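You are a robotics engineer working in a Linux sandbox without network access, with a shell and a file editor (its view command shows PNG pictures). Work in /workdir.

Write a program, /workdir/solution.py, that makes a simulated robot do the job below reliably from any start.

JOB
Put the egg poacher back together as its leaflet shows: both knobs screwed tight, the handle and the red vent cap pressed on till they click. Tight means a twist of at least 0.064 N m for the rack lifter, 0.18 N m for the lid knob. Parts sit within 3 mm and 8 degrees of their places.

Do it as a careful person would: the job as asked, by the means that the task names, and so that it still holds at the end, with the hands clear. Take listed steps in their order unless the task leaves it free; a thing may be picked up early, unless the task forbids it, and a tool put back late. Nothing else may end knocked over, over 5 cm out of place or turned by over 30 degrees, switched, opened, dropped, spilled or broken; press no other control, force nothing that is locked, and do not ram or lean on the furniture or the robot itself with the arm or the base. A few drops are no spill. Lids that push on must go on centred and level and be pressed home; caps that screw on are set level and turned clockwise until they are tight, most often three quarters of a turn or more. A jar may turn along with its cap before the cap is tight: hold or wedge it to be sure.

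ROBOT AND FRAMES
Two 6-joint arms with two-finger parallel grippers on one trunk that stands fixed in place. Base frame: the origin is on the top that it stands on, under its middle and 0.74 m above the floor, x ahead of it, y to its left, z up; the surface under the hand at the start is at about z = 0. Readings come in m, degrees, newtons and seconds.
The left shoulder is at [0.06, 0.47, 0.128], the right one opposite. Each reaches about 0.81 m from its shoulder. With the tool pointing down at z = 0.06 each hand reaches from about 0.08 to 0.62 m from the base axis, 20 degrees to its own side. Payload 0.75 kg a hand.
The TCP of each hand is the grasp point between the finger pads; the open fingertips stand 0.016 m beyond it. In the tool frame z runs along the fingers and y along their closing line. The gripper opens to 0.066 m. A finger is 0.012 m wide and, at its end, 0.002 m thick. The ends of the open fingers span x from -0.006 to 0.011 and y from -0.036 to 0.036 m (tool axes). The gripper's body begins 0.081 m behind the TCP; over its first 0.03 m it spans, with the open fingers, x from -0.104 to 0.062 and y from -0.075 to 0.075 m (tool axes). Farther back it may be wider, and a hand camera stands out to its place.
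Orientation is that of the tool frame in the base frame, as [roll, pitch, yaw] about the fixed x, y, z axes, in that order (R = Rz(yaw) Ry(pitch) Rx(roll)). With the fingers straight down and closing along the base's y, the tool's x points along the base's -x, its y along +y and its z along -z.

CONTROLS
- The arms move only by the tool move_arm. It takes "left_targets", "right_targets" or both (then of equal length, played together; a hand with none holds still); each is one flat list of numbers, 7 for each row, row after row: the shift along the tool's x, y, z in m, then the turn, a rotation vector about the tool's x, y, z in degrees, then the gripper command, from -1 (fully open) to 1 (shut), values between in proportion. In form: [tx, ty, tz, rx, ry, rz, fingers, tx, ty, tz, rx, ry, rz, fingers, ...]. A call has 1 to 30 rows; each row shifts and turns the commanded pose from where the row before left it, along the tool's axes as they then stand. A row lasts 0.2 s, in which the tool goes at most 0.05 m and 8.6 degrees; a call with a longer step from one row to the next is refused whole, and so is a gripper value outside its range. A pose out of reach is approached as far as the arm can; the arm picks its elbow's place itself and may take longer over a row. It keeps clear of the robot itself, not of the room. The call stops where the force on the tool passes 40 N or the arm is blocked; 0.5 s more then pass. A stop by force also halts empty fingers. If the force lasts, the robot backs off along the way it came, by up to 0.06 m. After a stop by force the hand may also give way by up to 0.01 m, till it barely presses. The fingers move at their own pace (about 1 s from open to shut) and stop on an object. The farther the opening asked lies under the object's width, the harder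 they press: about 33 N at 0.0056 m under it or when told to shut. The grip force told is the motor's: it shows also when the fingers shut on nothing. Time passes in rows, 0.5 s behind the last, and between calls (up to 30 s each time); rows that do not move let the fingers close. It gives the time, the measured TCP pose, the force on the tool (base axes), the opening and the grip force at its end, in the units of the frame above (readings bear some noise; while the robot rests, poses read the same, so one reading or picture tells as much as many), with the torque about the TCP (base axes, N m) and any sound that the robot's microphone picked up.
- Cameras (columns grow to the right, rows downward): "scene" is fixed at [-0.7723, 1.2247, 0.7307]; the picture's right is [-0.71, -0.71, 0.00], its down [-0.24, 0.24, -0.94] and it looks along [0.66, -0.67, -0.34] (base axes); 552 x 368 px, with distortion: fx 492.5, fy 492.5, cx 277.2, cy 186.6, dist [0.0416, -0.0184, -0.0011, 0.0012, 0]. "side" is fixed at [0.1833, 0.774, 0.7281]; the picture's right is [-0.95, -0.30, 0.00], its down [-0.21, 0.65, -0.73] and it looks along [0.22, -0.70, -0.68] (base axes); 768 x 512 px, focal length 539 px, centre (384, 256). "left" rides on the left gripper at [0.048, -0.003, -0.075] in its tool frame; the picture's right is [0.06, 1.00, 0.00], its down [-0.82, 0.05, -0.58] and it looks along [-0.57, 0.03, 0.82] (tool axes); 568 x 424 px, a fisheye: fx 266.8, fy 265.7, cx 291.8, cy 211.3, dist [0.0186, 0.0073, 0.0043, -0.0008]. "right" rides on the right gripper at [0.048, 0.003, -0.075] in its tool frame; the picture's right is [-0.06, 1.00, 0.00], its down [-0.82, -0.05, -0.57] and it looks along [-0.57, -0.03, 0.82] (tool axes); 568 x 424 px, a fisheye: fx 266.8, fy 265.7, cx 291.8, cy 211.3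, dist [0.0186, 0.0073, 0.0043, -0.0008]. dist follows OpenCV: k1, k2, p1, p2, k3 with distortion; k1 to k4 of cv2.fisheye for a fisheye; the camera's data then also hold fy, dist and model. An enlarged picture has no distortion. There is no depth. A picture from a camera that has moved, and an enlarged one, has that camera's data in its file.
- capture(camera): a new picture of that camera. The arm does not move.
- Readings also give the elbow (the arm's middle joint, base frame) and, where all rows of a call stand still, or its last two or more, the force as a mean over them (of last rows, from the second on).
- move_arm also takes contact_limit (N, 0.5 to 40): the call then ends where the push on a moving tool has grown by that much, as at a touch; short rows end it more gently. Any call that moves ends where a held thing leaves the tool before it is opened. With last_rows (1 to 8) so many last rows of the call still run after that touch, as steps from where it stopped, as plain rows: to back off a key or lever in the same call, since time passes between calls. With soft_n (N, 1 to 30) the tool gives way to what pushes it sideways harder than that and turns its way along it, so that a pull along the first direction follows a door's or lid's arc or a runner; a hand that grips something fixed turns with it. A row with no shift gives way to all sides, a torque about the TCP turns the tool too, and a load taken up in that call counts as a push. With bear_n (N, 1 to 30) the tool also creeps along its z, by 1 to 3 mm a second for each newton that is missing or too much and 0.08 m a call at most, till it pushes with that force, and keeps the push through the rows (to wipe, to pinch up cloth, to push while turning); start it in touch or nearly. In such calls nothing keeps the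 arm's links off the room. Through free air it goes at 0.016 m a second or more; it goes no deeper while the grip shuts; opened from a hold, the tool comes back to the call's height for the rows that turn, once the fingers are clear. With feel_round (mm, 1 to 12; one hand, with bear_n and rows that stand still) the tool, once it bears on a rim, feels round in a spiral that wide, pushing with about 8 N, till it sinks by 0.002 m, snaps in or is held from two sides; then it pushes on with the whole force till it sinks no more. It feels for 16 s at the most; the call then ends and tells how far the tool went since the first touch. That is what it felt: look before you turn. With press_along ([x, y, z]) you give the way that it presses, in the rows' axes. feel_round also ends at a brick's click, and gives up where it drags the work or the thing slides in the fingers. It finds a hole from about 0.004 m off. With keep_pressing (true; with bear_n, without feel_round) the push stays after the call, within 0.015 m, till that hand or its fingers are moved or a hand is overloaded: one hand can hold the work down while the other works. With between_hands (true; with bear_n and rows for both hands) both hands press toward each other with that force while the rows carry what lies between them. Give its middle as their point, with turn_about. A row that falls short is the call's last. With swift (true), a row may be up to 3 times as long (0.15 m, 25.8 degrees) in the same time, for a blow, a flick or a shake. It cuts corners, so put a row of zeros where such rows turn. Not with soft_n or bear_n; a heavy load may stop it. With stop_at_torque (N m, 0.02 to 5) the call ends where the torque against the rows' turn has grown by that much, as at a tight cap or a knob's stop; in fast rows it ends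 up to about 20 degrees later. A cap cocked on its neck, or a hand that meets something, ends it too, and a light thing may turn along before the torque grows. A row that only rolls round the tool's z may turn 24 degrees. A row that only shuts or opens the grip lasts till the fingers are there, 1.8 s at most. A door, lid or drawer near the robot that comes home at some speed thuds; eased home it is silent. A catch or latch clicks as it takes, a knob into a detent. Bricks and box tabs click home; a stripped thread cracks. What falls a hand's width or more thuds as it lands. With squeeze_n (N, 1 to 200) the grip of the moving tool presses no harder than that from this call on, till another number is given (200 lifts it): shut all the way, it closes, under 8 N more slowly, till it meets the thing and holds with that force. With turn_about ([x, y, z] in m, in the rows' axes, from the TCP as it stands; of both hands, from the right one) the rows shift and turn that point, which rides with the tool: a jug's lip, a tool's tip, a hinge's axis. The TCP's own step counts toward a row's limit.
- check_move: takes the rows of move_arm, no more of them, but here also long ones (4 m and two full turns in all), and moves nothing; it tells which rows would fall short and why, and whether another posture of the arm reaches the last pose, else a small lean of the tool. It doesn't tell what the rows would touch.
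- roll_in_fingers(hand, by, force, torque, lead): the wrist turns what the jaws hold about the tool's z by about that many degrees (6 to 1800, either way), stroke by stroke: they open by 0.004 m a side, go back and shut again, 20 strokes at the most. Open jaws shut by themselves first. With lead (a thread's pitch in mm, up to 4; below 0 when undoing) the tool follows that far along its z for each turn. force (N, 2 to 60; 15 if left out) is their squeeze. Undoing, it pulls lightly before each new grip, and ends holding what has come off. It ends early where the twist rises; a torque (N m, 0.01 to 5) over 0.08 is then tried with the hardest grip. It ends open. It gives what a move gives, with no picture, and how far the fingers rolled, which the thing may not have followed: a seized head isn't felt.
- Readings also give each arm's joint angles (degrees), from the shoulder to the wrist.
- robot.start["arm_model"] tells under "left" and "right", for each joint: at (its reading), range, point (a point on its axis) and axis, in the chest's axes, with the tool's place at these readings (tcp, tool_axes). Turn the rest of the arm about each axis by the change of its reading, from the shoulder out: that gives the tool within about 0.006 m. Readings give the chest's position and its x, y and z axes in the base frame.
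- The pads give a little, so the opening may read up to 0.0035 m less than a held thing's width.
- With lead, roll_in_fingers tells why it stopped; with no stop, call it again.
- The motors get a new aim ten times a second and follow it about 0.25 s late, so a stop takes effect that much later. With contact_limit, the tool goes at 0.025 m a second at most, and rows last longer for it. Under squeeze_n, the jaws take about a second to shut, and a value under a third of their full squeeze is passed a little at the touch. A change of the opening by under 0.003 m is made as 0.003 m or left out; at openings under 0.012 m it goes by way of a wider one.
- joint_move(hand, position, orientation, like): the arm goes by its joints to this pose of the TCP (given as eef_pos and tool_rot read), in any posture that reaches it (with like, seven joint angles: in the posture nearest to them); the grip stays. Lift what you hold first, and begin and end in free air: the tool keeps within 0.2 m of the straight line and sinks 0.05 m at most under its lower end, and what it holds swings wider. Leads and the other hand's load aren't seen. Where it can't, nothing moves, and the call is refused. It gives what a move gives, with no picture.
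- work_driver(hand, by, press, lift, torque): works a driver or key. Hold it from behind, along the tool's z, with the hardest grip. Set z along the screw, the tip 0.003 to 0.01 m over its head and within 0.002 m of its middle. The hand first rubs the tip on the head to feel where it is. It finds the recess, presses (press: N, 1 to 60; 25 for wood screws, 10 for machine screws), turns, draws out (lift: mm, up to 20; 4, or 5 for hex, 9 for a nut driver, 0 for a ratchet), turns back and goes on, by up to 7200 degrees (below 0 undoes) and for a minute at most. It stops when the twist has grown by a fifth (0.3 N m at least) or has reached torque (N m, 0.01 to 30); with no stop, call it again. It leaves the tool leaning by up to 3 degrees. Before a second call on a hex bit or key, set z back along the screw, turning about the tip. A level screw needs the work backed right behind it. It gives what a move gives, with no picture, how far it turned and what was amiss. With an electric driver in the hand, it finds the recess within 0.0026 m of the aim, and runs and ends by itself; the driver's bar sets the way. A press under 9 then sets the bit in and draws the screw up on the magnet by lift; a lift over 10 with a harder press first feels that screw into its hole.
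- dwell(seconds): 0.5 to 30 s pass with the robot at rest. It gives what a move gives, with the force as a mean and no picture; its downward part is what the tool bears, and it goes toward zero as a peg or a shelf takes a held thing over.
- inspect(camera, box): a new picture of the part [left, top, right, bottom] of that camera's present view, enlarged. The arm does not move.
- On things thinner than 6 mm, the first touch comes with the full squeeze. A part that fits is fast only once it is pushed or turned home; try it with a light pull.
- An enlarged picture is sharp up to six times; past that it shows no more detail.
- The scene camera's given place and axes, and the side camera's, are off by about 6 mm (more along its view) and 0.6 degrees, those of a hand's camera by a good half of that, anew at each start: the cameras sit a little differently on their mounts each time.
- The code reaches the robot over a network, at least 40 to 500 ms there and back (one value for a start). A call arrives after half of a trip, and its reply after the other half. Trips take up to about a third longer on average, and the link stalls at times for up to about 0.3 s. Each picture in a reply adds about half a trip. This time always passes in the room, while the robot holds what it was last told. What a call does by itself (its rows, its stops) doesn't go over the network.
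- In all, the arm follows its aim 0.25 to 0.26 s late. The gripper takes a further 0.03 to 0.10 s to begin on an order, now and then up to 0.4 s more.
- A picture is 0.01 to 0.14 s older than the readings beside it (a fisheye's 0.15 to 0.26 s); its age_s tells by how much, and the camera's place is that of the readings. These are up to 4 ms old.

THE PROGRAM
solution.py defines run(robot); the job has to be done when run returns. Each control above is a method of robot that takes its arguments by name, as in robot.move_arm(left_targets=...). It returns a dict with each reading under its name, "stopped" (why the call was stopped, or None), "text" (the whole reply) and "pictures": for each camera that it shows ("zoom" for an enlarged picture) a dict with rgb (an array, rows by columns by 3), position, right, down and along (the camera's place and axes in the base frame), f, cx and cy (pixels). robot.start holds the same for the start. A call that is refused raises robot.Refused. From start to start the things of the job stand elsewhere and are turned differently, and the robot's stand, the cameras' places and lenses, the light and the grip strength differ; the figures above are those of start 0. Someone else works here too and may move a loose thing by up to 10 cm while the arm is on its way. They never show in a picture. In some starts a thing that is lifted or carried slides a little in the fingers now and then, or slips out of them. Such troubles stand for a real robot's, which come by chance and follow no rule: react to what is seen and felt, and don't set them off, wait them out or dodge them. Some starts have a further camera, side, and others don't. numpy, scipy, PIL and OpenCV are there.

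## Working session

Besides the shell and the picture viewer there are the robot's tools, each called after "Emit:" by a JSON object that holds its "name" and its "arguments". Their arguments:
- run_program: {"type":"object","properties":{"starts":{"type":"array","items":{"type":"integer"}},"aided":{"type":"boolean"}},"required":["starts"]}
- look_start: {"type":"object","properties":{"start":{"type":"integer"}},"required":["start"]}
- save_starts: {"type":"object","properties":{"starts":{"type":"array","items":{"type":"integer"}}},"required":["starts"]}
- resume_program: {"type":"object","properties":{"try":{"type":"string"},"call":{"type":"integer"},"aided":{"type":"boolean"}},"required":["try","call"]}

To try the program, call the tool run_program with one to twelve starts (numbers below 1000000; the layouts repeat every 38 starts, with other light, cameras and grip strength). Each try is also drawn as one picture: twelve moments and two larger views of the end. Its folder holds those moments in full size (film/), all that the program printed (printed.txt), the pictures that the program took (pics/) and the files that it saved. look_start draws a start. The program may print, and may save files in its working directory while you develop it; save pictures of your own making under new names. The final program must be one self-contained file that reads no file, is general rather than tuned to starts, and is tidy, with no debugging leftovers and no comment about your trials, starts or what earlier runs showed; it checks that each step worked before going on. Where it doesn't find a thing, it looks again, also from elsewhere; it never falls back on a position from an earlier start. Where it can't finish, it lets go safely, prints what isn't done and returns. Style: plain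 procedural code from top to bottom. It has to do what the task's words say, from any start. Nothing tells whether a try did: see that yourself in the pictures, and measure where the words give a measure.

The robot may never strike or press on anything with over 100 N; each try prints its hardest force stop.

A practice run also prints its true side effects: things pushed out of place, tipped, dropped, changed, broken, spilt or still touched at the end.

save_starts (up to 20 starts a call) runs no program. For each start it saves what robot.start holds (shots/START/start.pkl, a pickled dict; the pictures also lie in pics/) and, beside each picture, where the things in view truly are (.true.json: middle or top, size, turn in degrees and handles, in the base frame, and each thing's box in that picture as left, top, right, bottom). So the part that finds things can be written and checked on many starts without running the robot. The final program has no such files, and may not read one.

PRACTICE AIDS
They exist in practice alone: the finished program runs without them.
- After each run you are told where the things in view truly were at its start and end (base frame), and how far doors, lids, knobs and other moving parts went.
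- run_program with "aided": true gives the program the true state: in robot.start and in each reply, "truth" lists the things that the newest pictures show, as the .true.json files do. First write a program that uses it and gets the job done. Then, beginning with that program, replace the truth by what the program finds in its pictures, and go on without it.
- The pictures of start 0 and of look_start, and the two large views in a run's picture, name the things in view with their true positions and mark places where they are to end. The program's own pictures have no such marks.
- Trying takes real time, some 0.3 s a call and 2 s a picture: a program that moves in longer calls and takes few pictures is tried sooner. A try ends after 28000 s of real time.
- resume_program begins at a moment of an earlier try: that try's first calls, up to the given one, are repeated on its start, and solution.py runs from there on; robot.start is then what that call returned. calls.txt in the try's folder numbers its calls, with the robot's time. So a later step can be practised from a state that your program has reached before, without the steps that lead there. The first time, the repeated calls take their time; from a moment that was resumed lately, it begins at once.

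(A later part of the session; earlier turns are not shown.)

```bash
cd /workdir; cat src/30_vision.py src/40_calib.py
```

```text
# ---------------------------------------------------------------- pictures

def to_pixels(view, points):
    """Camera-frame points to pixels."""
    x, y, z = np.moveaxis(points, -1, 0)
    if view.dist is None:
        scale = 1 / np.maximum(z, 1e-3)
    else:
        radius = np.hypot(x, y) + 1e-12
        angle = np.arctan2(radius, z)
        scale = angle * np.polyval([*view.dist[::-1], 1], angle ** 2) / radius
    return np.stack([x * scale, y * scale], -1) * view.focal + view.centre


def make_view(hand, picture, width):
    camera = shift(picture["position"])
    axes = np.c_[picture["right"], picture["down"], picture["along"]]
    camera[:3, :3] = Rotation.from_matrix(axes).as_matrix()
    return SimpleNamespace(
        hand=hand, heights=None, read_camera=camera, width=width, rgb=picture["rgb"], dist=picture.get("dist"),
        focal=np.array([picture["f"], picture.get("fy", picture["f"])]),
        centre=np.array([picture["cx"], picture["cy"]]),
        image=cv2.GaussianBlur(np.sqrt(picture["rgb"].astype(np.float32) + 8), (0, 0), 0.7))


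def locate_view(view):
    """Gives a view its true poses and the mask of what the fingers and the lens leave free."""
    arm = state.arm[view.hand]
    view.tool = with_offsets(view.hand, view.read_camera @ inverse(arm.read_mount), arm.offsets)
    view.camera = view.tool @ arm.mount
    hidden = paint(view, finger_solids(view.width), inverse(arm.mount))
    if view.dist is not None:
        v, u = np.indices(hidden.shape)
        hidden[np.hypot(u - view.centre[0], v - view.centre[1]) > 1.07 * view.focal[0]] = 1
    margin = 2 * int(view.focal[0] * 0.008) + 1
    view.free = cv2.dilate(hidden, np.ones((margin, margin), np.uint8)) == 0
    view.free[[0, 1, -2, -1]] = view.free[:, [0, 1, -2, -1]] = False
    return view


def past_load(view):
    """The view without what the part in the fingers covers; the lid is seen through."""
    solids = [] if state.load.kind == "lid" else BULK[state.load.kind]
    hidden = paint(view, solids, inverse(state.arm[view.hand].mount) @ state.in_hand)
    return SimpleNamespace(**{**vars(view), "free": view.free & (cv2.dilate(hidden, disc(5)) == 0)})


def look(hand):
    """A new wide picture."""
    picture = state.robot.capture(camera=hand)["pictures"][hand]
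    return locate_view(make_view(hand, picture, opening(hand)))


def look_at(hand, place, radius):
    """A new enlarged picture of a ball round this place."""
    arm = state.arm[hand]
    seen = apply(inverse(tool(hand) @ arm.mount), place)
    height, width = arm.lens.rgb.shape[:2]
    half = np.clip(arm.lens.focal[0] * np.arctan(radius / norm(seen)), 35, 190)
    u, v = np.clip(to_pixels(arm.lens, seen), half, [width - half, height - half])
    box = [round(float(edge)) for edge in (u - half, v - half, u + half, v + half)]
    picture = state.robot.inspect(camera=hand, box=box)["pictures"]["zoom"]
    return locate_view(make_view(hand, picture, opening(hand)))


def sample(image, pixels):
    pixels = pixels.astype(np.float32)
    return cv2.remap(image, pixels[..., 0], pixels[..., 1], cv2.INTER_LINEAR,
                     borderMode=cv2.BORDER_REPLICATE)


def is_free(view, pixels):
    u = np.clip(np.round(pixels[..., 0]), 0, view.free.shape[1] - 1).astype(int)
    v = np.clip(np.round(pixels[..., 1]), 0, view.free.shape[0] - 1).astype(int)
    return view.free[v, u]


def hull(points):
    """The indices of a convex solid's outline, clockwise on the picture (camera-frame points)."""
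    flat = points[:, :2] / np.maximum(points[:, 2:], 2 * MM)
    return cv2.convexHull(flat.astype(np.float32), returnPoints=False)[:, 0], flat


def paint(view, solids, pose):
    """The mask of convex solids that lie at this pose in the camera's frame."""
    mask = np.zeros(view.rgb.shape[:2], np.uint8)
    for solid in solids:
        points = apply(pose, solid)
        corners = points[hull(points)[0]]
        along = np.linspace(0, 1, 6, endpoint=False)[:, None, None]
        border = (corners + along * (np.roll(corners, -1, 0) - corners)).swapaxes(0, 1)
        pixels = np.clip(to_pixels(view, border.reshape(-1, 3)), -4000, 4000)
        cv2.fillPoly(mask, [np.round(pixels * 8).astype(np.int32)], 1, shift=3)
    return mask


def outline(shape, pose):
    """Points and tangents on a shape's edges as a camera sees them, and which are its outline."""
    points, tangents = [np.zeros((0, 3))], [np.zeros((0, 3))]
    hulls = [hull(apply(pose, solid)) for solid in shape.solids]
    for solid, (order, _) in zip(shape.solids, hulls):
        corners = solid[np.r_[order, order[0]]]
        run = np.r_[0, np.cumsum(norm(np.diff(corners, axis=0)))]
        at = np.arange(shape.spacing / 2, run[-1], shape.spacing)
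        edge = np.searchsorted(run, at) - 1
        way = (corners[edge + 1] - corners[edge]) / np.diff(run)[edge, None]
        spots = corners[edge] + way * (at - run[edge])[:, None]
        seen = apply(pose, spots)
        keep = seen[:, 2] > 0.02
        for other, (border, flat) in zip(shape.solids, hulls):
            if other is not solid:
                side = np.roll(flat[border], -1, 0) - flat[border]
                gap = (seen[:, :2] / seen[:, 2:])[:, None] - flat[border]
                depth = (side[:, 0] * gap[..., 1] - side[:, 1] * gap[..., 0]) / (norm(side) + 1e-12)
                keep &= depth.min(1) < -0.001
        points.append(spots[keep])
        tangents.append(way[keep])
    count = sum(map(len, points))
    eye = place_of(inverse(pose))
    lines = [line for line in shape.lines if line[2] * (eye[2] - line[0][0, 2]) >= 0]
    points = np.vstack(points + [line[0] for line in lines])
    tangents = np.vstack(tangents + [line[1] for line in lines])
    return points, tangents, np.arange(len(points)) < count


def find_edges(view, shape, pose, window):
    """Seeks the picture's edges across a shape's edges, up to window (m) away from them."""
    points, tangents, outer = outline(shape, pose)
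    seen = apply(pose, points)
    pixels = to_pixels(view, seen)
    keep = is_free(view, pixels) & (seen[:, 2] > 0.02)
    if view.heights is not None:
        keep &= in_sight(view.heights, place_of(view.camera), apply(view.camera, seen))
    if not keep.any():
        return None
    points, pixels, outer, seen = points[keep], pixels[keep], outer[keep], seen[keep]
    along = to_pixels(view, apply(pose, points + 1e-4 * tangents[keep])) - pixels
    along /= norm(along)[:, None] + 1e-12
    across = np.c_[along[:, 1], -along[:, 0]]
    reach = max(1.5, window * view.focal[0] / np.median(norm(seen)))
    stride = max(0.5, reach / 16)
    offsets = np.arange(-reach - 2 * stride, reach + 2.1 * stride, stride)
    spots = pixels[:, None] + offsets[:, None] * across[:, None]
    profile = sum(sample(view.image, spots + side * along[:, None]) for side in (-2, 0, 2)) / 3
    fall = (profile[:, :-2] - profile[:, 2:]) / np.sqrt(2 * stride)
    strength = norm(fall)
    if shape.tint is not None:
        strength[outer] = fall[outer] @ shape.tint
    strength *= is_free(view, spots[:, 1:-1])
    offsets = offsets[1:-1]
    before, here, after = strength[:, :-2], strength[:, 1:-1], strength[:, 2:]
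    merit = np.minimum(here, 1.0) * (here > before) * (here >= after)
    best = (merit * np.exp(-(offsets[1:-1] / reach) ** 2)).argmax(1)
    a, b, c, found = (each[np.arange(len(best)), best] for each in (before, here, after, merit))
    miss = offsets[best + 1] + stride * (a - c) / (2 * np.minimum(a - 2 * b + c, -1e-6))
    return SimpleNamespace(points=points, across=across, reach=reach, miss=miss,
                           pixels=pixels + miss[:, None] * across,
                           weight=np.clip((found - shape.faint) / shape.faint, 0, 1))


def fit(sights, spread, windows):
    """Fits parameters, zero to begin with and known to within spread, to the pictures' edges.

    sights(x) lists each view with a shape and that shape's pose in the camera's frame.
    Returns the parameters and the share of the edges in sight that were found in their place.
    """
    spread = np.array(spread, float)
    x, share = np.zeros(len(spread)), 0.0
    for window in windows:
        now = sights(x * spread)
        nearby = [sights((x + 1e-3 * unit) * spread) for unit in np.eye(len(x))]
        slopes, misses, weights = [np.zeros((0, len(x)))], [np.zeros(0)], [np.zeros(0)]
        for k, (view, shape, pose) in enumerate(now):
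            edges = find_edges(view, shape, pose, window)
            if edges is None:
                continue
            pixels = to_pixels(view, np.array(
                [apply(each[k][2], edges.points) for each in [now] + nearby]))
            slopes.append(((pixels[1:] - pixels[0]) * edges.across).sum(2).T * 3e3 / edges.reach)
            misses.append(3 * edges.miss / edges.reach)
            weights.append(edges.weight)
        slope, miss, weight = np.vstack(slopes), np.concatenate(misses), np.concatenate(weights)
        step = np.zeros(len(x))
        for _ in range(6):
            trust = 0.3 * weight / (1 + (miss - slope @ step) ** 2) ** 2
            step = np.linalg.solve(slope.T * trust @ slope + np.eye(len(x)),
                                   slope.T * trust @ miss - x)
        x += step
        share = np.sum((abs(miss - slope @ step) < 1.5) * (weight > 0.3)) / max(len(miss), 25)
    return x * spread, share


def displaced(pose, x, about):
    """A pose shifted by x[:3] and turned about a point by x[3:6] (base axes)."""
    return shift(about + x[:3]) @ turn(x[3:6]) @ shift(-about) @ pose


def windows_from(widest, narrowest=0.7 * MM):
    count = int(np.log(widest / narrowest) / np.log(1.5)) + 2
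    return np.geomspace(widest, narrowest, count)


def screened(views, *things):
    """The views that show the first part, knowing what the parts not named hide of it."""
    heights = height_map(things)
    points = apply(things[0].pose, POINTS[things[0].kind][::7])
    return [SimpleNamespace(**{**vars(view), "heights": heights}) for view in views
            if is_free(view, to_pixels(view, apply(inverse(view.camera), points))).mean() > 0.1]


def layers_of(thing):
    """The shapes that show where a part is, its own outline first, each with the part it is of."""
    layers = [(SHAPES[other.kind], other) for other in fitted_to(thing) if other.kind not in STEEL]
    if not layers and thing.kind in KEYS:
        layers = [(KEYS[thing.kind], thing)]
    return [(SHAPES[thing.kind], thing)] + layers


def refit(thing, views, side=5 * MM, height=1 * MM, tilt=0.3 * DEG, yaw=4 * DEG):
    """Refines a part's pose, which is known that well; returns the share of its edges found."""
    layers = [(view, shape, inverse(view.camera), owner.pose)
              for shape, owner in layers_of(thing) for view in screened(views, owner)]
    about = middle_of(thing)

    def sights(x):
        change = displaced(np.eye(4), x, about)
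        return [(view, shape, camera @ change @ pose) for view, shape, camera, pose in layers]

    x, share = fit(sights, [side, side, height, tilt, tilt, yaw], windows_from(2.2 * side))
    set_pose(thing, displaced(thing.pose, x, about))
    return share


# ---------------------------------------------------------------- calibration

SURVEY = [(0.30, 0.07, 0.22, 0), (0.30, 0.07, 0.22, 90), (0.27, 0.16, 0.26, 180), (0.17, 0.12, 0.24, 45),
          (0.25, 0.20, 0.25, -90), (0.39, 0.25, 0.24, 0), (0.37, 0.40, 0.23, 90)]
SIDE = {"left": 1, "right": -1}


def begin(robot):
    state.robot, state.reply, state.arm = robot, robot.start, {}
    for hand in HANDS:
        lens = make_view(hand, robot.start["pictures"][hand], opening(hand))
        mount = inverse(read_pose(robot.start, hand)) @ lens.read_camera
        state.arm[hand] = SimpleNamespace(offsets=np.zeros(6), grip=-1.0, lens=lens,
                                          read_mount=mount, mount=mount)
    state.board, state.things, state.reserved = shift(0.35, 0, 0), [], []
    state.working, state.load, state.heard = None, None, ""


def survey_pose(hand, x, y, z, yaw):
    return tool_at((x, SIDE[hand] * y, z), -SIDE[hand] * yaw * DEG)


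def park(hand):
    move(hand, survey_pose(hand, *SURVEY[-1]), tries=1)


def survey(hand):
    """Wide pictures of this arm's half of the table; the arm ends parked."""
    views = []
    for stop in SURVEY:
        move(hand, survey_pose(hand, *stop), tries=1)
        views.append(look(hand))
    return views


def calibrate_mount(hand, views):
    """Finds where the camera sits on the hand from the outline of the fingertips."""
    arm = state.arm[hand]
    for view in views:
        view.free = np.ones(view.rgb.shape[:2], bool)

    def sights(x):
        return [(v, fingertip_shape(v.width), inverse(shift(start + x) @ arm.mount)) for v in views]

    best = (-1, None)
    for start in 4 * MM * np.array([(x, y, 0) for x in (0, -1, 1) for y in (0, -1, 1)]):
        x, share = fit(sights, [4 * MM] * 3, MM * np.array([4, 3, 2, 1, 0.5, 0.5]))
        if share > best[0] + 0.02:
            best = (share, start + x)
    arm.mount = shift(best[1]) @ arm.mount
    return best[0]


def calibrate_joints(views, board):
    """Fits both arms' zero errors, the cameras' aim and the board's pose to the board's outline."""
    read_tools = [view.read_camera @ inverse(state.arm[view.hand].read_mount) for view in views]

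    def unpack(x):
        arms = {}
        for hand, part in zip(HANDS, (x[:9], x[9:18])):
            mount = state.arm[hand].mount
            tip = shift(apply(inverse(mount), [0.004, 0, TIP]))
            arms[hand] = (part[:6], mount @ tip @ turn(part[6:]) @ inverse(tip))
        return arms, board @ shift(x[18], x[19]) @ spin(x[20])

    def sights(x):
        arms, pose = unpack(x)
        return [(v, BOARD, inverse(with_offsets(v.hand, read, arms[v.hand][0]) @ arms[v.hand][1]) @ pose)
                for v, read in zip(views, read_tools)]

    spread = [*DEG * np.array([1, 0.7, 0.7, 3, 3, 3, 0.4, 0.4, 0.4] * 2), 0.02, 0.04, 2 * DEG]
    x, share = fit(sights, spread, MM * np.array([70, 60, 45, 30, 20, 12, 8, 5, 3, 2, 2]))
    return (share, *unpack(x))


def calibrate():
    """Surveys the table with both hands, calibrates on the pictures and returns them."""
    park("left")
    views = []
    for hand in HANDS:
        wide = survey(hand)
        tips = look_at(hand, apply(tool(hand), [0.004, 0, 0.008]), 0.05)
        calibrate_mount(hand, wide[::2] + [tips])
        views += [locate_view(view) for view in wide]
    share, arms, state.board = calibrate_joints(views, state.board)
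    for hand in HANDS:
        state.arm[hand].offsets, state.arm[hand].mount = arms[hand]
    return [locate_view(view) for view in views]
```

```bash
cd /workdir; cat src/45_find.py src/50_plan.py
```

```text
# ---------------------------------------------------------------- finding the parts

STEP = 0.003
GRID = np.stack(np.meshgrid(np.arange(-0.03, 0.6, STEP), np.arange(-0.6, 0.6, STEP), [0.0]), -1)[:, :, 0]
# Where a part is sought: the height of a level cut through it, and its radius there (mm).
CUTS = {"pan": (58, 96.5), "lid": (10, 99), "rack": (8, 93), "cup": (25, 34), "cap": (8, 7.5),
        "handle": (10, 12), "guard": (6, 22), "knob": (20, 18.5), "lifter": (15, 10)}


def colour_match(view, kind):
    """How much each pixel has the colour of this kind of part, from 0 to 1."""
    rgb = cv2.GaussianBlur(view.rgb.astype(np.float32), (0, 0), 0.8) + 3
    red, green, blue = np.moveaxis(rgb, -1, 0)
    teal = np.clip(((green + blue) / (2 * red) - 1.2) / 0.2, 0, 1)
    if kind == "cup":
        return teal
    if kind == "cap":
        return np.clip((red / green - 1.7) / 0.4, 0, 1)
    light = rgb.max(2)
    ground = cv2.morphologyEx(light, cv2.MORPH_CLOSE, np.ones((71, 71), np.uint8))
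    return np.clip((np.log(ground / light) - 0.5) / 0.35, 0, 1) * (1 - teal)


def edge_ways(image):
    """Each pixel's edge as a complex number: its strength, up to 1, and twice its direction."""
    slope = cv2.Sobel(image, cv2.CV_32F, 1, 0) + 1j * cv2.Sobel(image, cv2.CV_32F, 0, 1)
    square = (slope ** 2).sum(2)
    return square / (abs(square) + 6)


def seen_from_above(views, kind, heights, level):
    """What the views show, on average, on a cut at these heights over the table, and where they do."""
    points = GRID.copy()
    points[..., 2] = level
    total, count = 0, np.zeros(GRID.shape[:2], np.float32)
    for view in views:
        eye = place_of(view.camera)
        pixels = to_pixels(view, apply(inverse(view.camera), points))
        shown = is_free(view, pixels) & (norm(points - eye) < 2.2 * (eye[2] - level))
        shown[shown] = in_sight(heights, eye, points[shown])
        if kind in STEEL:
            shown = cv2.erode(shown.astype(np.uint8), disc(1)) > 0
            total = total + shown * edge_ways(sample(view.image, pixels))
        else:
            total = total + shown * sample(colour_match(view, kind), pixels)
        count += shown
    return total / np.maximum(count, 1), (count > 0).astype(np.float32)


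def mean_under(kernel, values, known):
    total = cv2.filter2D(values.astype(np.float32), -1, kernel.astype(np.float32))
    weight = cv2.filter2D(known, -1, abs(kernel).astype(np.float32))
    return total / np.maximum(weight, 0.6 * abs(kernel).sum())


def candidates(kind, views, without=None, count=3):
    """The likeliest upright poses of such a part, each with a score up to 1."""
    cut, radius = MM * np.array(CUTS[kind])
    heights = height_map([without])
    support = np.full(GRID.shape[:2], BOARD_TOP) if kind in STEEL else height_at(heights, GRID)
    values, known = seen_from_above(views, kind, heights, support + cut)
    for thing in state.things:
        if thing is not without and thing.kind not in STEEL and kind not in STEEL:
            corners = (apply(thing.pose, POINTS[thing.kind]) - GRID[0, 0])[:, :2] / STEP
            border = cv2.convexHull(np.round(corners).astype(np.int32))
            cv2.fillConvexPoly(known, border, 0)
            cv2.polylines(known, [border], True, 0, 3)
    spot = STEP * (np.arange(-36, 37) + 1j * np.arange(-36, 37)[:, None])
    yaws, scores = ANY_YAW[:12] if kind == "handle" else [0], []
    for yaw in yaws:
        if kind in STEEL:
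            ring = np.exp(-((abs(spot) - radius) / (2.5 * MM)) ** 2)
            way = np.exp(2j * np.angle(spot))
            scores.append(0.64 * (mean_under(ring * way.real, values.real, known)
                                  + mean_under(ring * way.imag, values.imag, known)))
        else:
            local = spot * np.exp(-1j * yaw)
            half = 0.063 * (kind == "handle")
            beyond = abs(local - np.clip(local.real, -half, half)) - radius
            scores.append(mean_under(1.0 * (beyond < 0), values * known, known)
                          - mean_under(1.0 * (abs(beyond - 6 * MM) < 3 * MM), values * known, known))
    score, found = np.max(scores, 0) * (support < 0.1), []
    for _ in range(count):
        at = np.unravel_index(score.argmax(), score.shape)
        yaw = yaws[np.argmax([each[at] for each in scores])]
        found.append((score[at], shift(GRID[at] + [0, 0, support[at]]) @ spin(yaw)))
        score[norm(GRID - GRID[at]) < min(2 * radius, 0.04)] = 0
    return found


def edge_hits(views, shape, pose, window):
    """For each edge point of a shape at this pose, how well the pictures bear it out, from 0 to 1."""
    found = [find_edges(view, shape, inverse(view.camera) @ pose, window) for view in views]
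    return np.concatenate([[]] + [edges.weight * np.exp(-(edges.miss / edges.reach) ** 2) for edges in found if edges])


def share_of(hits):
    return hits.sum() / max(len(hits), 25)


def fit_shape(views, kind, pose, spread, windows):
    """A part's refined pose; spread is how well its x and y, z, tilt and yaw are known."""
    side, height, tilt, yaw = spread
    about = apply(pose, MIDDLE[kind])
    x, _ = fit(lambda x: [(v, SHAPES[kind], inverse(v.camera) @ displaced(pose, x, about)) for v in views],
               [side, side, height, tilt, tilt, yaw], windows)
    return displaced(pose, x, about)


def find_yaw(thing, views):
    """Turns a part's pose about its axis till what lies off that axis agrees with the pictures."""
    keys = [(shape, inverse(thing.pose) @ owner.pose) for shape, owner in layers_of(thing)[1:]]
    views = screened(views, thing, *fitted_to(thing))

    def score(pose, window):
        return share_of(np.concatenate([edge_hits(views, shape, pose @ seat, window) for shape, seat in keys]))

    def refined(pose):
        x, _ = fit(lambda x: [(view, shape, inverse(view.camera) @ pose @ shift(x[1:]) @ spin(x[0]) @ seat)
                              for view in views for shape, seat in keys],
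                   [3 * DEG, 0.5 * MM, 0.5 * MM, 0.5 * MM], windows_from(4 * MM))
        return score(pose @ shift(x[1:]) @ spin(x[0]), 0.8 * MM), pose @ spin(x[0])

    poses = sorted((thing.pose @ spin(yaw * DEG) for yaw in KEY_YAWS[thing.kind]), key=lambda pose: -score(pose, 2.5 * MM))
    share, pose = max(map(refined, poses[:6]), key=first)
    set_pose(thing, pose)
    return share


def first(items):
    return items[0]


def ranked_candidates(kind, views, without=None):
    """The likeliest poses of such a part in wide pictures, best first, each with a score up to 2."""
    ranked = []
    for score, pose in candidates(kind, views, without):
        shown = screened(views, make_thing(kind, pose), without)
        pose = fit_shape(shown, kind, pose, (4 * MM, 1 * MM, 0.3 * DEG, 6 * DEG), windows_from(7 * MM, 2 * MM))
        ranked.append((score + share_of(edge_hits(shown, SHAPES[kind], pose, 2 * MM)), pose))
    return sorted(ranked, key=first, reverse=True)


def find_all(views):
    """Finds all parts in the survey's pictures, the large and plain ones first."""
    for kinds in (["pan"], ["rack", "lid"], *[["cup"]] * 4, ["cap"], ["handle"], ["guard", "knob", "lifter"]):
        kinds = list(kinds)
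        while kinds:
            _, pose, kind = max(((*ranked_candidates(kind, views)[0], kind) for kind in kinds), key=first)
            kinds.remove(kind)
            state.things.append(make_thing(kind, pose))
            if kind in ("pan", "cup"):
                find_yaw(state.things[-1], views)


# The tilts (degrees) at which a part may lie, besides upright and upside down.
TILTS = {"cup": (25, 62, 165), "lifter": (80,), "knob": (65,), "cap": (90,), "guard": (20,),
         "handle": (90,), "rack": (12,), "lid": (12,), "pan": ()}


def work_out_pose(thing, views):
    """Finds in close pictures how a part lies; returns the share of its edges that were found."""
    kind, middle = thing.kind, MIDDLE[thing.kind]
    shown = screened(views, thing)
    level = shift(middle_of(thing)) @ spin(yaw_of(thing.pose))

    def trial(rotation):
        pose = fit_shape(shown, kind, level @ turn(rotation) @ shift(-middle),
                         (5 * MM, 3 * MM, (3 if kind in STEEL else 10) * DEG, 5 * DEG), windows_from(9 * MM))
        hits = edge_hits(shown, SHAPES[kind], pose, 0.8 * MM)
        return (hits - 0.5).sum(), share_of(hits), pose

    flips = (0, np.pi) if kind in ("lifter", "knob", "cap") else (0,)
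    trials = [trial((0, flip, 0)) for flip in flips]
    if max(trials, key=first)[1] < 0.8:
        trials += [trial(tilt * DEG * heading(way)) for tilt in TILTS[kind] for way in ANY_YAW[::3]]
    _, share, pose = max(trials, key=first)
    if share < 0.45:
        return share
    if tilt_of(pose) < (2.5 if kind in STEEL else 6) * DEG:
        pose = fit_shape(shown, kind, levelled(pose), (2 * MM, 2 * MM, 0.1 * DEG, 2 * DEG), windows_from(3 * MM))
    elif kind in ROUND:
        pose = shift(place_of(pose)) @ spin(bearing(pose[:3, 2])) @ turn(0, tilt_of(pose), 0)
    set_pose(thing, pose)
    if kind in KEYS:
        find_yaw(thing, views)
    return share


# ---------------------------------------------------------------- planning a grasp

def grasps(pinches, beyond, width, yaws, leans, cost=0, drop=0, fits=True):
    """Grasps at pinch poses of a part, the fingertips that far beyond them (mm and degrees).

    The part is let go drop above its seat; a grasp that is not fit for seating only moves it.
    """
    on_tool = MM * np.array([3.5, 0, 16 - beyond])
    return [SimpleNamespace(pose=pinch @ tool_at((0, 0, 0), yaw * DEG, lean * DEG) @ shift(-on_tool), on_tool=on_tool,
                            width=width * MM, cost=cost + (lean < 0), drop=drop * MM, fits=fits)
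            for pinch in pinches for yaw in yaws for lean in leans]


LEANS = (0, 10, -10, 20, -20, 30)
ANY_LEAN = range(-170, 181, 10)
CUP_RIM = [spin(side * angle * DEG) @ shift(0.0312, 0, 0.026) @ turn(0, 13 * DEG, 0)
           for angle in range(75, 151, 15) for side in (1, -1)]
GRASPS = {
    "rack": grasps([shift(0, 0, 0.0145)], 5, 6, ANY_YAW / DEG, LEANS),
    "lid": grasps([shift(0, 0, 0.032)], 6, 6, ANY_YAW / DEG, LEANS),
    "cup": grasps([shift(0.032, 0, 0.038)], 5, 3, (90, -90), LEANS) + grasps(CUP_RIM, 3.5, 6, (90, -90), LEANS, 5, 4),
    "handle": grasps([shift(-0.057, 0, 0.01)], 6, 24, (180, 0), (0,))
    + grasps([shift(x, 0, 0.01) for x in (-0.03, 0, 0.03)], 6, 24, (180, 0), LEANS, fits=False),
    "lifter": grasps([shift(0, 0, 0.017)], 6, 21, (0,), ANY_LEAN),
    "knob": grasps([shift(0, 0, 0.021)], 6, 37, (0,), ANY_LEAN),
    "guard": grasps([shift(0, 0, 0.0055)], 3.5, 44, (0,), LEANS),
    "cap": grasps([shift(0, 0, 0.008)], 5, 15, (0,), ANY_LEAN),
}


def gap_for(grasp):
    """How wide the fingers open to go round a part."""
    return min(grasp.width + 0.014, FULL_OPENING)


def hand_points(width):
    """Points on the underside of the gripper with its fingers this wide open."""
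    points = []
    for back in (0, 6, 12, 20, 30, 45, 60, 80):
        for x in np.linspace(-1.2 - 0.4 * back, 9 + 0.2 * back, 4):
            for y in np.linspace(0, 2 + 0.47 * back, 3) + width / MM / 2:
                points += [(x, y, 16 - back), (x, -y, 16 - back)]
    points += [(x, y, -81) for x in np.linspace(-104, 62, 12) for y in np.linspace(-75, 75, 11)]
    points += [(x, y, -68) for x in (40, 60, 78) for y in (-25, 0, 25)]
    return MM * np.array(points)


def is_clear(points, heights):
    return bool((points[:, 2] > height_at(heights, points) - 1.5 * MM).all())


def strain(hand, pose):
    """What it costs the arm to stand at this pose; infinite where it can't."""
    span = norm(wrist_from_shoulder(hand, pose))
    if span > 0.601:
        return np.inf
    q = joints_for(hand, pose) - state.arm[hand].offsets
    lowest = -8 if hand == "right" else -45
    if q[1] < lowest * DEG or abs(q[5]) > 165 * DEG or not 12 * DEG < q[4] < 122 * DEG:
        return np.inf
    return (max(0, span - 0.565) / 0.015) ** 2 + (q[5] / (110 * DEG)) ** 2 + (max(0, 0.25 - span) / 0.03) ** 2


def stand(hand, grasp, poses, maps, points):
    """The least cost of holding a part at one of these poses, and that pose."""
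    best = (np.inf, None)
    for pose in poses:
        at = pose @ grasp.pose
        tilt = tilt_of(at @ DOWN)
        if tilt > 45 * DEG:
            continue
        cost = (tilt / (20 * DEG)) ** 2 + max(strain(hand, at), strain(hand, shift(0, 0, 0.04) @ at))
        for heights, fine in zip(maps, (np.inf, 5)):
            if cost < best[0] and not is_clear(apply(at, points), heights):
                cost += fine
        if cost < best[0]:
            best = (cost, pose)
    return best


def twins(kind, pose):
    """The poses in which a part looks the same."""
    return [pose @ spin(yaw) for yaw in (ANY_YAW if kind in ROUND else ANY_YAW[::6] if kind == "rack" else [0])]


def ways_to_pick(thing):
    """Each hand and grasp that can take a part as it lies, the least costly first."""
    maps = [height_map([thing], margin) for margin in (2 * MM, 6 * MM)]
    points = {grasp.width: None for grasp in GRASPS[thing.kind]}
    points = {width: hand_points(min(width + 0.014, FULL_OPENING)) for width in points}
    poses = twins(thing.kind, thing.pose) if thing.kind in ROUND else [thing.pose]
    ways = []
    for grasp in GRASPS[thing.kind]:
        for hand in HANDS:
            cost, pose = stand(hand, grasp, poses, maps, points[grasp.width])
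            if pose is not None:
                ways.append(SimpleNamespace(cost=cost + grasp.cost, hand=hand, grasp=grasp, start=pose,
                                            points=points[grasp.width]))
    return sorted(ways, key=lambda way: way.cost)


def best_way(ways, goals, maps=()):
    """Of these ways to hold a part, the best one to take it to one of the goals, or None."""
    best = None
    for way in ways:
        if best and way.cost >= best.cost:
            break
        cost, goal = stand(way.hand, way.grasp, goals, maps, way.points)
        if goal is not None and (not best or way.cost + 2 * cost < best.cost):
            best = SimpleNamespace(**{**vars(way), "cost": way.cost + 2 * cost, "goal": goal})
    return best


def free_spots(thing, shared):
    """Level places with room for a part, near and roomy ones first; shared ones suit both arms."""
    heights = height_map([thing], extra=state.reserved)
    radius = RADIUS[thing.kind]
    room = CELL * cv2.distanceTransform((heights < BOARD_TOP + 1 * MM).astype(np.uint8), cv2.DIST_L2, 5)
    edge = cv2.morphologyEx((heights > 1 * MM).astype(np.uint8), cv2.MORPH_GRADIENT, disc(1))
    level = CELL * cv2.distanceTransform(1 - edge, cv2.DIST_L2, 5)
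    spots = np.array([(x, y, 0) for x in np.arange(0.11, 0.5, 0.015) for y in np.arange(-0.42, 0.42, 0.015)])
    spots[:, 2] = height_at(heights, spots)
    spots = spots[(height_at(room, spots) > radius + 6 * MM) & (height_at(level, spots) > min(radius + 8 * MM, 0.07))]
    reach = np.array([norm((spots - shoulder)[:, :2]) for shoulder in SHOULDER.values()])
    cost = (norm(spots - place_of(thing.pose)) / 0.1 + (np.maximum(radius + 0.045 - height_at(room, spots), 0) / 0.015) ** 2
            + np.maximum((reach.max(0) if shared else reach.min(0)) - 0.52, 0) / 0.015
            + np.maximum(0.25 - reach.min(0), 0) / 0.02 + np.maximum(0.17 - norm(spots), 0) / 0.02)
    return spots[np.argsort(cost)]


def way_aside(thing, ways, shared=False):
    """A way to set a part down on a free spot, as near to upright as it can be turned, or None."""
    maps = [height_map([thing], margin) for margin in (2 * MM, 6 * MM)]
    spots = free_spots(thing, shared)
    for tilt in DEG * np.array([0, 15, 75, 105, 125]):
        if tilt > 0 and tilt > tilt_of(thing.pose) - 30 * DEG:
            break
        lying = [turn(0, tilt, 0) @ spin(yaw) for yaw in (ANY_YAW[::2] if tilt else [0])]
        rise = -apply(lying[0], POINTS[thing.kind])[:, 2].min()
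        fitting = [(way, pose) for way in ways for pose in lying
                   if tilt_of(pose @ way.grasp.pose @ DOWN) < 45 * DEG and abs((pose @ way.grasp.pose)[2, 1]) < 0.3]
        for spot in spots[:60:3] if fitting else []:
            found = [best_way([way], [shift(spot + [0, 0, rise]) @ spin(yaw) @ pose for yaw in ANY_YAW], maps)
                     for way, pose in fitting[:20]]
            if any(found):
                return min(filter(None, found), key=lambda way: way.cost)
    return None
```

```bash
cd /workdir; cat src/60_handle.py src/70_steps.py
```

```text
# ---------------------------------------------------------------- getting about

def take_turn(hand):
    """Gives this arm the room by parking the other."""
    other = state.working
    if other not in (None, hand):
        travel(other, survey_pose(other, *SURVEY[-1]))
    state.working = hand


def off_mast(pose):
    """The pose moved out from the robot's mast till the gripper can turn freely."""
    body = apply(pose, [0, 0, -0.1]) * [1, 1, 0]
    return shift(body * max(0.165 / norm(body) - 1, 0)) @ pose


def travel(hand, goal):
    """Goes to a pose up, across and down, high enough for the fingers and their load."""
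    take_turn(hand)
    now = tool(hand)
    reach, depth = 0.055, TIP
    if state.load:
        hanging = np.vstack([apply(pose @ state.in_hand, POINTS[state.load.kind]) - place_of(pose) for pose in (now, goal)])
        reach, depth = max(reach, norm(hanging[:, :2]).max() + 0.02), max(depth, -hanging[:, 2].min())
    a, b = polar(hand, now), polar(hand, goal)
    path = [place_of(from_polar(hand, a + (b - a) * t)) for t in np.linspace(0, 1, 30)]
    heights = height_map()
    heights[heights > 0.14] = 0
    under = max(height_at(heights, path + reach * t * heading(way)).max() for way in ANY_YAW for t in np.linspace(0, 1, 6))
    level = max(under, BOARD_TOP) + depth + 0.022
    start, end = (shift(0, 0, max(level - pose[2, 3], 0)) @ pose for pose in (now, goal))
    for stop in (start, off_mast(start), off_mast(end), end):
        by, rotate = correction(hand, stop)
        if norm(by) > 8 * MM or norm(rotate) > 5 * DEG:
            move(hand, stop, within=0.015, tries=2)
    if end[2, 3] - goal[2, 3] > 5 * MM:
        move(hand, goal, within=8 * MM)


def rise(hand, by):
    move(hand, shift(0, 0, by) @ tool(hand), within=0.012, pace=0.012, tries=2)


# ---------------------------------------------------------------- looking for a part

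def vantages(hand, thing, distance, count):
    """Tool poses from which the camera sees a part at a slant, from different sides."""
    middle = middle_of(thing)
    heights, tight, points = height_map([thing, *fitted_to(thing)]), height_map(margin=0.01), hand_points(FULL_OPENING)
    body = apply(thing.pose, POINTS[thing.kind][::5]) + [0, 0, 2 * MM]
    options = []
    for yaw in ANY_YAW:
        for back, up, cost in ((1, 1, 0), (0.7, 1.1, 1.5), (1.3, 1.1, 1.5), (1.1, 1.4, 2), (1.8, 1.3, 5)):
            eye = middle + distance * (np.array([0, 0, up]) - back * heading(yaw))
            pose = tool_at(eye + 0.048 * heading(yaw) - [0, 0, 0.075], yaw)
            cost += strain(hand, pose)
            if cost < np.inf and is_clear(apply(pose, points) - [0, 0, 0.015], tight):
                options.append([cost + 8 * (1 - in_sight(heights, eye, body).mean()), yaw, pose])
    chosen = []
    while options and len(chosen) < count:
        _, yaw, pose = min(options, key=first)
        chosen.append(pose)
        for option in options:
            option[0] += 10 * max(np.cos(option[1] - yaw), 0) ** 2
    return chosen


def nearest_hand(place):
    return min(HANDS, key=lambda hand: norm(place - SHOULDER[hand]) - 0.04 * (hand == state.working))


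def seek(thing, everywhere):
    """Wide pictures from round a part's last place, or of the whole table; the poses that they suggest."""
    views = []
    if everywhere:
        for hand in HANDS:
            for stop in SURVEY:
                travel(hand, survey_pose(hand, *stop))
                views.append(look(hand))
    else:
        hand = nearest_hand(middle_of(thing))
        for pose in vantages(hand, thing, 0.22, 3):
            travel(hand, pose)
            views.append(look(hand))
    return [pose for score, pose in ranked_candidates(thing.kind, views, thing) if score > 0.6]


def examine(thing, hand=None):
    """Finds out from two sides how a part lies; seeks it if it is not where it was."""
    guesses, searches = [thing.pose], [False, True]
    while guesses or searches:
        if not guesses:
            guesses = seek(thing, searches.pop(0))[:2]
            continue
        last, views = thing.pose, []
        set_pose(thing, guesses.pop(0))
        looker = hand or nearest_hand(middle_of(thing))
        take_turn(looker)
        set_fingers(looker, FULL_OPENING)
        for pose in vantages(looker, thing, 0.17 + 0.3 * RADIUS[thing.kind], 2):
            travel(looker, pose)
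            views.append(look_at(looker, middle_of(thing), RADIUS[thing.kind] + 0.018))
        if work_out_pose(thing, views) >= 0.45:
            return
        set_pose(thing, last)
    raise Trouble(f"the {thing.kind} was not found")


# ---------------------------------------------------------------- picking up and putting down

def refit_held(hand):
    """Looks at the part in the fingers and notes how it lies there."""
    thing, held, pinch = state.load, state.in_hand, state.grasp.on_tool
    view = look_at(hand, apply(tool(hand), pinch), min(2.2 * RADIUS[thing.kind], 0.12))
    camera = inverse(state.arm[hand].mount)
    spread = [1.5 * MM, 0.7 * MM, 1 * MM, (4 if thing.kind == "cup" else 1) * DEG, 2.5 * DEG, 2 * DEG]
    x, share = fit(lambda x: [(view, shape, camera @ displaced(held, x, pinch)) for shape, _ in layers_of(thing)],
                   spread, windows_from(7 * MM, 0.5 * MM))
    state.in_hand = displaced(held, x, pinch)
    thing.pose = tool(hand) @ state.in_hand
    if share < 0.3:
        raise Trouble(f"the {thing.kind} does not lie in the fingers as it should")


def pick(thing, way):
    """Takes a part from where it lies and lifts it a little."""
    hand, grasp, thing.pose = way.hand, way.grasp, way.start
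    take_turn(hand)
    set_fingers(hand, min(grasp.width + 0.03, FULL_OPENING))
    travel(hand, shift(0, 0, 0.045) @ thing.pose @ grasp.pose)
    if refit(thing, [look_at(hand, middle_of(thing), RADIUS[thing.kind] + 0.02)], side=4 * MM, yaw=2 * DEG) < 0.5:
        raise Trouble(f"the {thing.kind} is no longer where it was")
    set_fingers(hand, gap_for(grasp))
    goal = thing.pose @ grasp.pose
    centre_on(hand, goal, within=1.5 * MM)
    sink_to(hand, goal)
    centre_on(hand, goal, within=1 * MM, tries=2)
    if norm(correction(hand, goal)[0]) > 5 * MM:
        raise Trouble(f"the fingers did not get round the {thing.kind}")
    held = inverse(tool(hand)) @ thing.pose
    set_fingers(hand, 0)
    if not max(grasp.width - 5 * MM, 1 * MM) < opening(hand) < grasp.width + 3 * MM:
        raise Trouble(f"the fingers did not close on the {thing.kind}")
    centred = shift(0, -apply(held @ grasp.pose, grasp.on_tool)[1], 0) @ held
    state.load, state.grasp, state.in_hand = thing, grasp, centred
    rise(hand, 0.03)
    refit_held(hand)


def let_go(hand, play):
    """Opens the fingers by that much and draws them off upward."""
    relax(hand)
    thing, state.load = state.load, None
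    thing.pose = tool(hand) @ state.in_hand
    set_fingers(hand, state.grasp.width + play)
    rise(hand, 0.04)
    set_fingers(hand, FULL_OPENING)


def put_down(hand, pose):
    """Sets the part in the fingers down at this pose."""
    travel(hand, shift(0, 0, 0.025) @ pose @ inverse(state.in_hand))
    refit_held(hand)
    sink_to(hand, pose @ inverse(state.in_hand), most=10)
    let_go(hand, 0.014)


def set_aside(thing, shared=False):
    """Moves a part to a free spot; tells whether there was a way to."""
    way = way_aside(thing, ways_to_pick(thing), shared)
    if way:
        pick(thing, way)
        put_down(way.hand, way.goal)
    return bool(way)


def make_way(thing, shared):
    """Moves a part to a free spot, or else a neighbour that keeps the fingers from it."""
    if set_aside(thing, shared):
        return
    for other in sorted(loose(), key=lambda other: norm(middle_of(other) - middle_of(thing)) - RADIUS[other.kind])[:3]:
        if other is not thing:
            examine(other)
            if set_aside(other):
                return
    raise Trouble(f"the {thing.kind} can't be taken as it lies")


def free_the_hand():
    """After trouble: sets down what the working hand holds and draws it back."""
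    hand = state.working
    if state.load:
        try:
            relax(hand)
            rise(hand, 0.03)
            thing = state.load
            thing.pose = tool(hand) @ state.in_hand
            grasp = SimpleNamespace(pose=inverse(state.in_hand))
            way = way_aside(thing, [SimpleNamespace(cost=0, hand=hand, grasp=grasp, points=hand_points(gap_for(state.grasp)))])
            goal = way.goal @ grasp.pose if way else shift(0, 0, -0.1) @ tool(hand)
            if way:
                travel(hand, shift(0, 0, 0.025) @ goal)
            sink_to(hand, goal, most=15)
            let_go(hand, 0.014)
            return
        except Trouble:
            state.load = None
    relax(hand)
    set_fingers(hand, opening(hand) + 0.014)
    nudge(hand, np.array([0, 0, 0.05]), rows=4)


# ---------------------------------------------------------------- fitting the parts

def fitting(base, seat, entry, rest, press=0, twist=0):
    """A part's base and its seat there; how far above the seat it first meets the base and how far
    it then slides freely (mm); the push (N) or the twist (N m) that takes it home."""
    return SimpleNamespace(base=base, seat=shift(MM * np.array(seat)), entry=entry * MM, rest=rest * MM,
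                           press=press, twist=twist)


FITS = {
    "rack": fitting("pan", (0, 0, 28), 30, 0),
    "handle": fitting("pan", (178.5, 0, 36), 12, 5, press=26),
    "cup": fitting("rack", (50, 0, -17.5), 27, 0),
    "lifter": fitting("rack", (0, 0, 8.5), 11, 6, twist=0.11),
    "lid": fitting("pan", (0, 0, 52), 7, 0),
    "cap": fitting("lid", (0, 46, 24.2), 8.5, 1, press=16),
    "guard": fitting("lid", (0, 0, 22.3), 17.5, 0),
    "knob": fitting("lid", (0, 0, 30.3), 10, 5, twist=0.27),
}
PAN_REACH = 0.548               # the pan's axis must be this near the right shoulder for screwing


def offer(hand, base, seat):
    """Slides the part in the fingers onto its seat, as far as it goes freely."""
    thing = state.load
    how = FITS[thing.kind]

    def goal(above):
        return shift(0, 0, above) @ levelled(base.pose) @ seat @ inverse(state.in_hand)

    for _ in range(3):
        back = 0.03 * goal(0)[:3, 0] * [1, 1, 0] * (thing.kind not in STEEL)
        travel(hand, shift(back) @ goal(how.entry + 0.03))
        refit_held(hand)
        if thing.kind not in ("rack", "handle"):
            view = look_at(hand, place_of(base.pose @ seat), 0.075 if thing.kind in ROUND else 0.15)
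            if refit(base, [past_load(view)], side=3 * MM, height=1.5 * MM, yaw=2 * DEG) < 0.3:
                raise Trouble(f"the {base.kind} is no longer where it was")
        move(hand, goal(how.entry + 0.02), tries=1)
        centre_on(hand, goal(0), within=1 * MM)
        sink_to(hand, goal(how.entry + 4 * MM))
        centre_on(hand, goal(0), within=(1 if thing.kind in ("cup", "rack", "lid") else 0.4) * MM)
        state.heard = ""
        end = goal(how.rest + state.grasp.drop)
        sink_to(hand, end)
        if correction(hand, end)[0][2] > -3 * MM:
            return
        relax(hand)
        rise(hand, 0.02)
    raise Trouble(f"the {thing.kind} did not go onto the {base.kind}")


def press_home(hand):
    """Presses the part in the fingers straight down till it clicks."""
    kind = state.load.kind
    for force in (FITS[kind].press, FITS[kind].press + 6, 36):
        if "snap" not in state.heard:
            send(hand, [np.eye(4)] * 10, bear_n=force, press_along=[float(x) for x in -tool(hand)[2, :3]])
    if "snap" not in state.heard:
        raise Trouble(f"the {kind} did not click")


def check_seat(hand, thing, base, seat):
    """Looks whether a part that has been let go sits where it should."""
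    view = look_at(hand, middle_of(thing), max(RADIUS[thing.kind] + 0.03, 0.08))
    thing.pose = base.pose @ seat
    share = refit(thing, [view], side=3 * MM, height=2.5 * MM, tilt=2 * DEG)
    miss = inverse(base.pose @ seat) @ thing.pose
    if share < 0.4 or norm(place_of(miss)[:2]) > 5 * MM or miss[2, 3] > 4 * MM or tilt_of(miss) > 4 * DEG:
        raise Trouble(f"the {thing.kind} does not sit right")


def fit_part(thing, seats):
    """One attempt to take a loose part to one of these seats; tells whether it is there now."""
    how = FITS[thing.kind]
    base = the(how.base)
    examine(thing)
    way = best_way([way for way in ways_to_pick(thing) if way.grasp.fits], [base.pose @ seat for seat in seats])
    if way is None:
        make_way(thing, shared=True)
        return False
    seat = inverse(base.pose) @ way.goal
    pick(thing, way)
    offer(way.hand, base, seat)
    if how.press:
        press_home(way.hand)
    let_go(way.hand, 0.009 if thing.kind == "cup" else 0.02)
    if how.press:
        thing.pose = base.pose @ seat
    else:
        check_seat(way.hand, thing, base, shift(0, 0, how.rest) @ seat)
    thing.base = base
    return True


def persist(what, attempt, *arguments):
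    """Repeats an attempt till it tells of success, clearing up after each trouble."""
    troubles = 0
    for _ in range(12):
        try:
            if attempt(*arguments):
                return
        except Trouble as trouble:
            print(f"{what}: {trouble}")
            free_the_hand()
            troubles += 1
            if troubles == 5:
                break
    raise Trouble(f"{what} could not be done")


def install(kind, thing=None, seat=None):
    seats = twins(kind, FITS[kind].seat if seat is None else seat)
    persist(f"fitting the {kind}", fit_part, thing or the(kind), seats)


# ---------------------------------------------------------------- moving the pan

def in_the_way(goal):
    """The room that the pan and its handle need to stand at the goal, and the parts in that room."""
    pan = the("pan")
    path = [make_thing("pan", shift(t * (place_of(goal) - place_of(pan.pose))) @ pan.pose) for t in (0.3, 0.65, 1)]
    room = path + [make_thing("handle", goal @ FITS["handle"].seat)]
    blockers = []
    for thing in loose():
        tall = height_map(state.things, extra=path if thing.kind == "handle" else room) > 0.045
        near = CELL * cv2.distanceTransform((~tall | (height_map(state.things) > 0.045)).astype(np.uint8), cv2.DIST_L2, 5)
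        if height_at(near, apply(thing.pose, POINTS[thing.kind])).min() < 6 * MM or height_at(near, middle_of(thing)) < 0.032:
            blockers.append(thing)
    return room, blockers


def pan_goal():
    """Where the right arm can turn the knobs: near the pan's place, with little in the way."""
    pan = the("pan")
    out = (place_of(pan.pose) - SHOULDER["right"]) * [1, 1, 0]
    if 0.4 < norm(out) < PAN_REACH + 6 * MM:
        return pan.pose
    steps = [PAN_REACH * heading(bearing(out) + swing * DEG) - out for swing in (0, 1, -1, 2, -2, 3, -3)]
    best = min(steps, key=lambda step: norm(step) / 0.015 + len(in_the_way(shift(step) @ pan.pose)[1]))
    return shift(best) @ pan.pose


def drag_pan(goal):
    """Pinches the pan's rim and draws it to the goal."""
    pan, hand = the("pan"), "right"
    step = place_of(goal) - place_of(pan.pose)
    way = heading(bearing(step))
    pinch = min((tool_at(0.0965 * way + [0, 0, 0.052], bearing(way) + side * np.pi / 2) @ shift(-0.0035, 0, -0.011)
                 for side in (1, -1)), key=lambda pose: strain(hand, shift(place_of(pan.pose)) @ pose))
    travel(hand, shift(place_of(pan.pose) + [0, 0, 0.045]) @ pinch)
    if refit(pan, [look(hand)], side=3 * MM, yaw=1 * DEG) < 0.4:
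        raise Trouble("the pan is no longer where it was")
    set_fingers(hand, 0.02)
    start = shift(place_of(pan.pose)) @ pinch
    centre_on(hand, start, within=1.5 * MM)
    sink_to(hand, start)
    set_fingers(hand, 0)
    start = tool(hand)
    for _ in range(20):
        by = correction(hand, shift(step) @ start)[0]
        if norm(by[:2]) < 2 * MM or not nudge(hand, by * min(1, 0.012 / norm(by)), rows=2):
            break
    set_pose(pan, shift((place_of(tool(hand)) - place_of(start)) * [1, 1, 0]) @ pan.pose)
    relax(hand)
    set_fingers(hand, 0.02)
    rise(hand, 0.04)


def place_pan():
    """One round of clearing the pan's way and drawing it into reach; tells whether it stands there."""
    examine(the("pan"), "right")
    goal = pan_goal()
    state.reserved, blockers = in_the_way(goal)
    for thing in blockers:
        examine(thing)
        if among(thing, in_the_way(goal)[1]):
            make_way(thing, shared=False)
    if in_the_way(goal)[1]:
        return False
    if goal is the("pan").pose:
        return True
    drag_pan(goal)
    return False


# ---------------------------------------------------------------- screwing

HEAD = {"lifter": (0.025, 0.021), "knob": (0.028, 0.037)}      # the TCP's height over the foot; the width
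STROKE = 255 * DEG


def stand_over(thing, roll):
    """Brings the open fingers round a knob, on its axis, with the wrist at this roll."""
    hand = "right"
    place = place_of(thing.pose) + [0, 0, HEAD[thing.kind][0]]
    if abs(wrist_roll(hand) - roll) > 10 * DEG:
        roll_to(hand, roll, 23 * DEG)
    goal = tool_at(place, yaw_of(tool(hand) @ DOWN))
    if tool(hand)[2, 3] < place[2] - 2 * MM:
        move(hand, shift(0, 0, 3 * MM) @ goal, within=3 * MM, tries=2)
    centre_on(hand, goal, within=0.8 * MM)
    sink_to(hand, goal, short=1.5 * MM, most=8)


def stroke(thing, angle, pace, force, twist):
    """Grips a knob, turns it bearing down, opens and turns back; tells whether the twist stopped it."""
    hand, count = "right", round(angle / pace)
    back = int(angle / (23.5 * DEG)) + 1
    loose_grip = grip_for(HEAD[thing.kind][1] + 0.013)
    rows = ([(np.eye(4), 1)] + [(spin(angle / count), 1)] * count + [(shift(0, 0, -3 * MM), loose_grip)]
            + [(spin(-angle / back), loose_grip)] * back)
    if play(hand, rows, bear_n=force, stop_at_torque=twist):
        return False
    reason = state.reply["stopped"]
    state.arm[hand].grip = 1
    relax(hand)
    set_fingers(hand, HEAD[thing.kind][1] + 0.013)
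    if "torque" not in reason:
        raise Trouble(f"the hand was stopped: {reason}")
    return True


def come_over(thing):
    """Brings the right hand over a knob and looks where that stands."""
    hand, base = "right", thing.base
    out = place_of(thing.pose) - SHOULDER[hand]
    take_turn(hand)
    set_fingers(hand, FULL_OPENING)
    travel(hand, tool_at(place_of(thing.pose) + [0, 0, 0.065] - 0.02 * heading(bearing(out)), bearing(out)))
    if refit(thing, [look_at(hand, middle_of(thing), 0.045)], side=3 * MM, height=0.5 * MM) < 0.4:
        raise Trouble(f"the {thing.kind} is not on the {base.kind}")
    move(hand, tool_at(place_of(thing.pose) + [0, 0, 0.05], bearing(out)), tries=1)
    set_fingers(hand, HEAD[thing.kind][1] + 0.013)


def screw_down(thing):
    """Turns a knob till a slow, firm turn meets the twist that it needs."""
    how = FITS[thing.kind]
    come_over(thing)
    lowest = (thing.base.pose @ how.seat)[2, 3]
    for _ in range(16):
        stand_over(thing, -STROKE / 2)
        if stroke(thing, STROKE, 15 * DEG, 5, 0.8 * how.twist):
            stand_over(thing, -30 * DEG)
            if stroke(thing, 50 * DEG, 2 * DEG, 12, how.twist):
                thing.pose[2, 3] = lowest
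                rise("right", 0.035)
                return True
        thing.pose[2, 3] = max(thing.pose[2, 3] - 0.7 * MM, lowest)
    raise Trouble(f"the {thing.kind} does not get tight")


def square_up(thing):
    """Looks how a knob's base is turned to the pan; if it is off, lifts it by the knob and turns it."""
    hand, base, pan = "right", thing.base, the("pan")
    examine(base, hand)
    off = wrap(yaw_of(base.pose) - yaw_of(pan.pose), np.pi / 2 if base.kind == "rack" else 2 * np.pi)
    if abs(off) < 3 * DEG:
        return True
    off = np.clip(off, -STROKE, STROKE)
    come_over(thing)
    stand_over(thing, -off / 2)
    set_fingers(hand, 0)
    start = tool(hand)
    for _ in range(8):
        if tool(hand)[2, 3] < start[2, 3] + 1.5 * MM:
            nudge(hand, np.array([0, 0, 2.5 * MM]))
    roll_to(hand, wrist_roll(hand) + off, 5 * DEG)
    set_pose(base, base.pose @ spin(-off))
    sink_to(hand, start @ spin(off), short=0.5 * MM, most=8)
    relax(hand)
    set_fingers(hand, HEAD[thing.kind][1] + 0.013)
    rise(hand, 0.035)
    return False


def screw_on(kind):
    install(kind)
    persist(f"tightening the {kind}", screw_down, the(kind))
    persist(f"squaring the {FITS[kind].base}", square_up, the(kind))


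# ---------------------------------------------------------------- the job

def install_cups():
    """The cups nearest to the right arm go into the holes farthest from the left one."""
    seats = [spin(yaw) @ FITS["cup"].seat for yaw in ANY_YAW[3::6]]
    seats.sort(key=lambda seat: -norm(place_of(the("rack").pose @ seat) - SHOULDER["left"]))
    for seat in seats:
        install("cup", min(loose("cup"), key=lambda cup: norm(middle_of(cup) - SHOULDER["right"])), seat)


def install_rack():
    examine(the("pan"), "right")
    install("rack")


def install_handle():
    persist("bringing the pan into reach", place_pan)
    install("handle")
    examine(the("rack"), "right")


def install_lid():
    examine(the("pan"), "left")
    install("lid")


STEPS = [("finding the parts", lambda: find_all(calibrate())), ("the rack", install_rack), ("the handle", install_handle),
         ("the cups", install_cups), ("the rack lifter", lambda: screw_on("lifter")), ("the lid", install_lid),
         ("the vent cap", lambda: install("cap")), ("the finger guard", lambda: install("guard")),
         ("the lid knob", lambda: screw_on("knob"))]


def run(robot):
    begin(robot)
    for done, (name, step) in enumerate(STEPS):
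        try:
            step()
        except Trouble as trouble:
            print(f"Stopped: {trouble}. Not done: {', '.join(name for name, _ in STEPS[done:])}.")
            break
    else:
        print("The egg poacher is put together.")
    if state.working:
        travel(state.working, survey_pose(state.working, *SURVEY[-1]))
```

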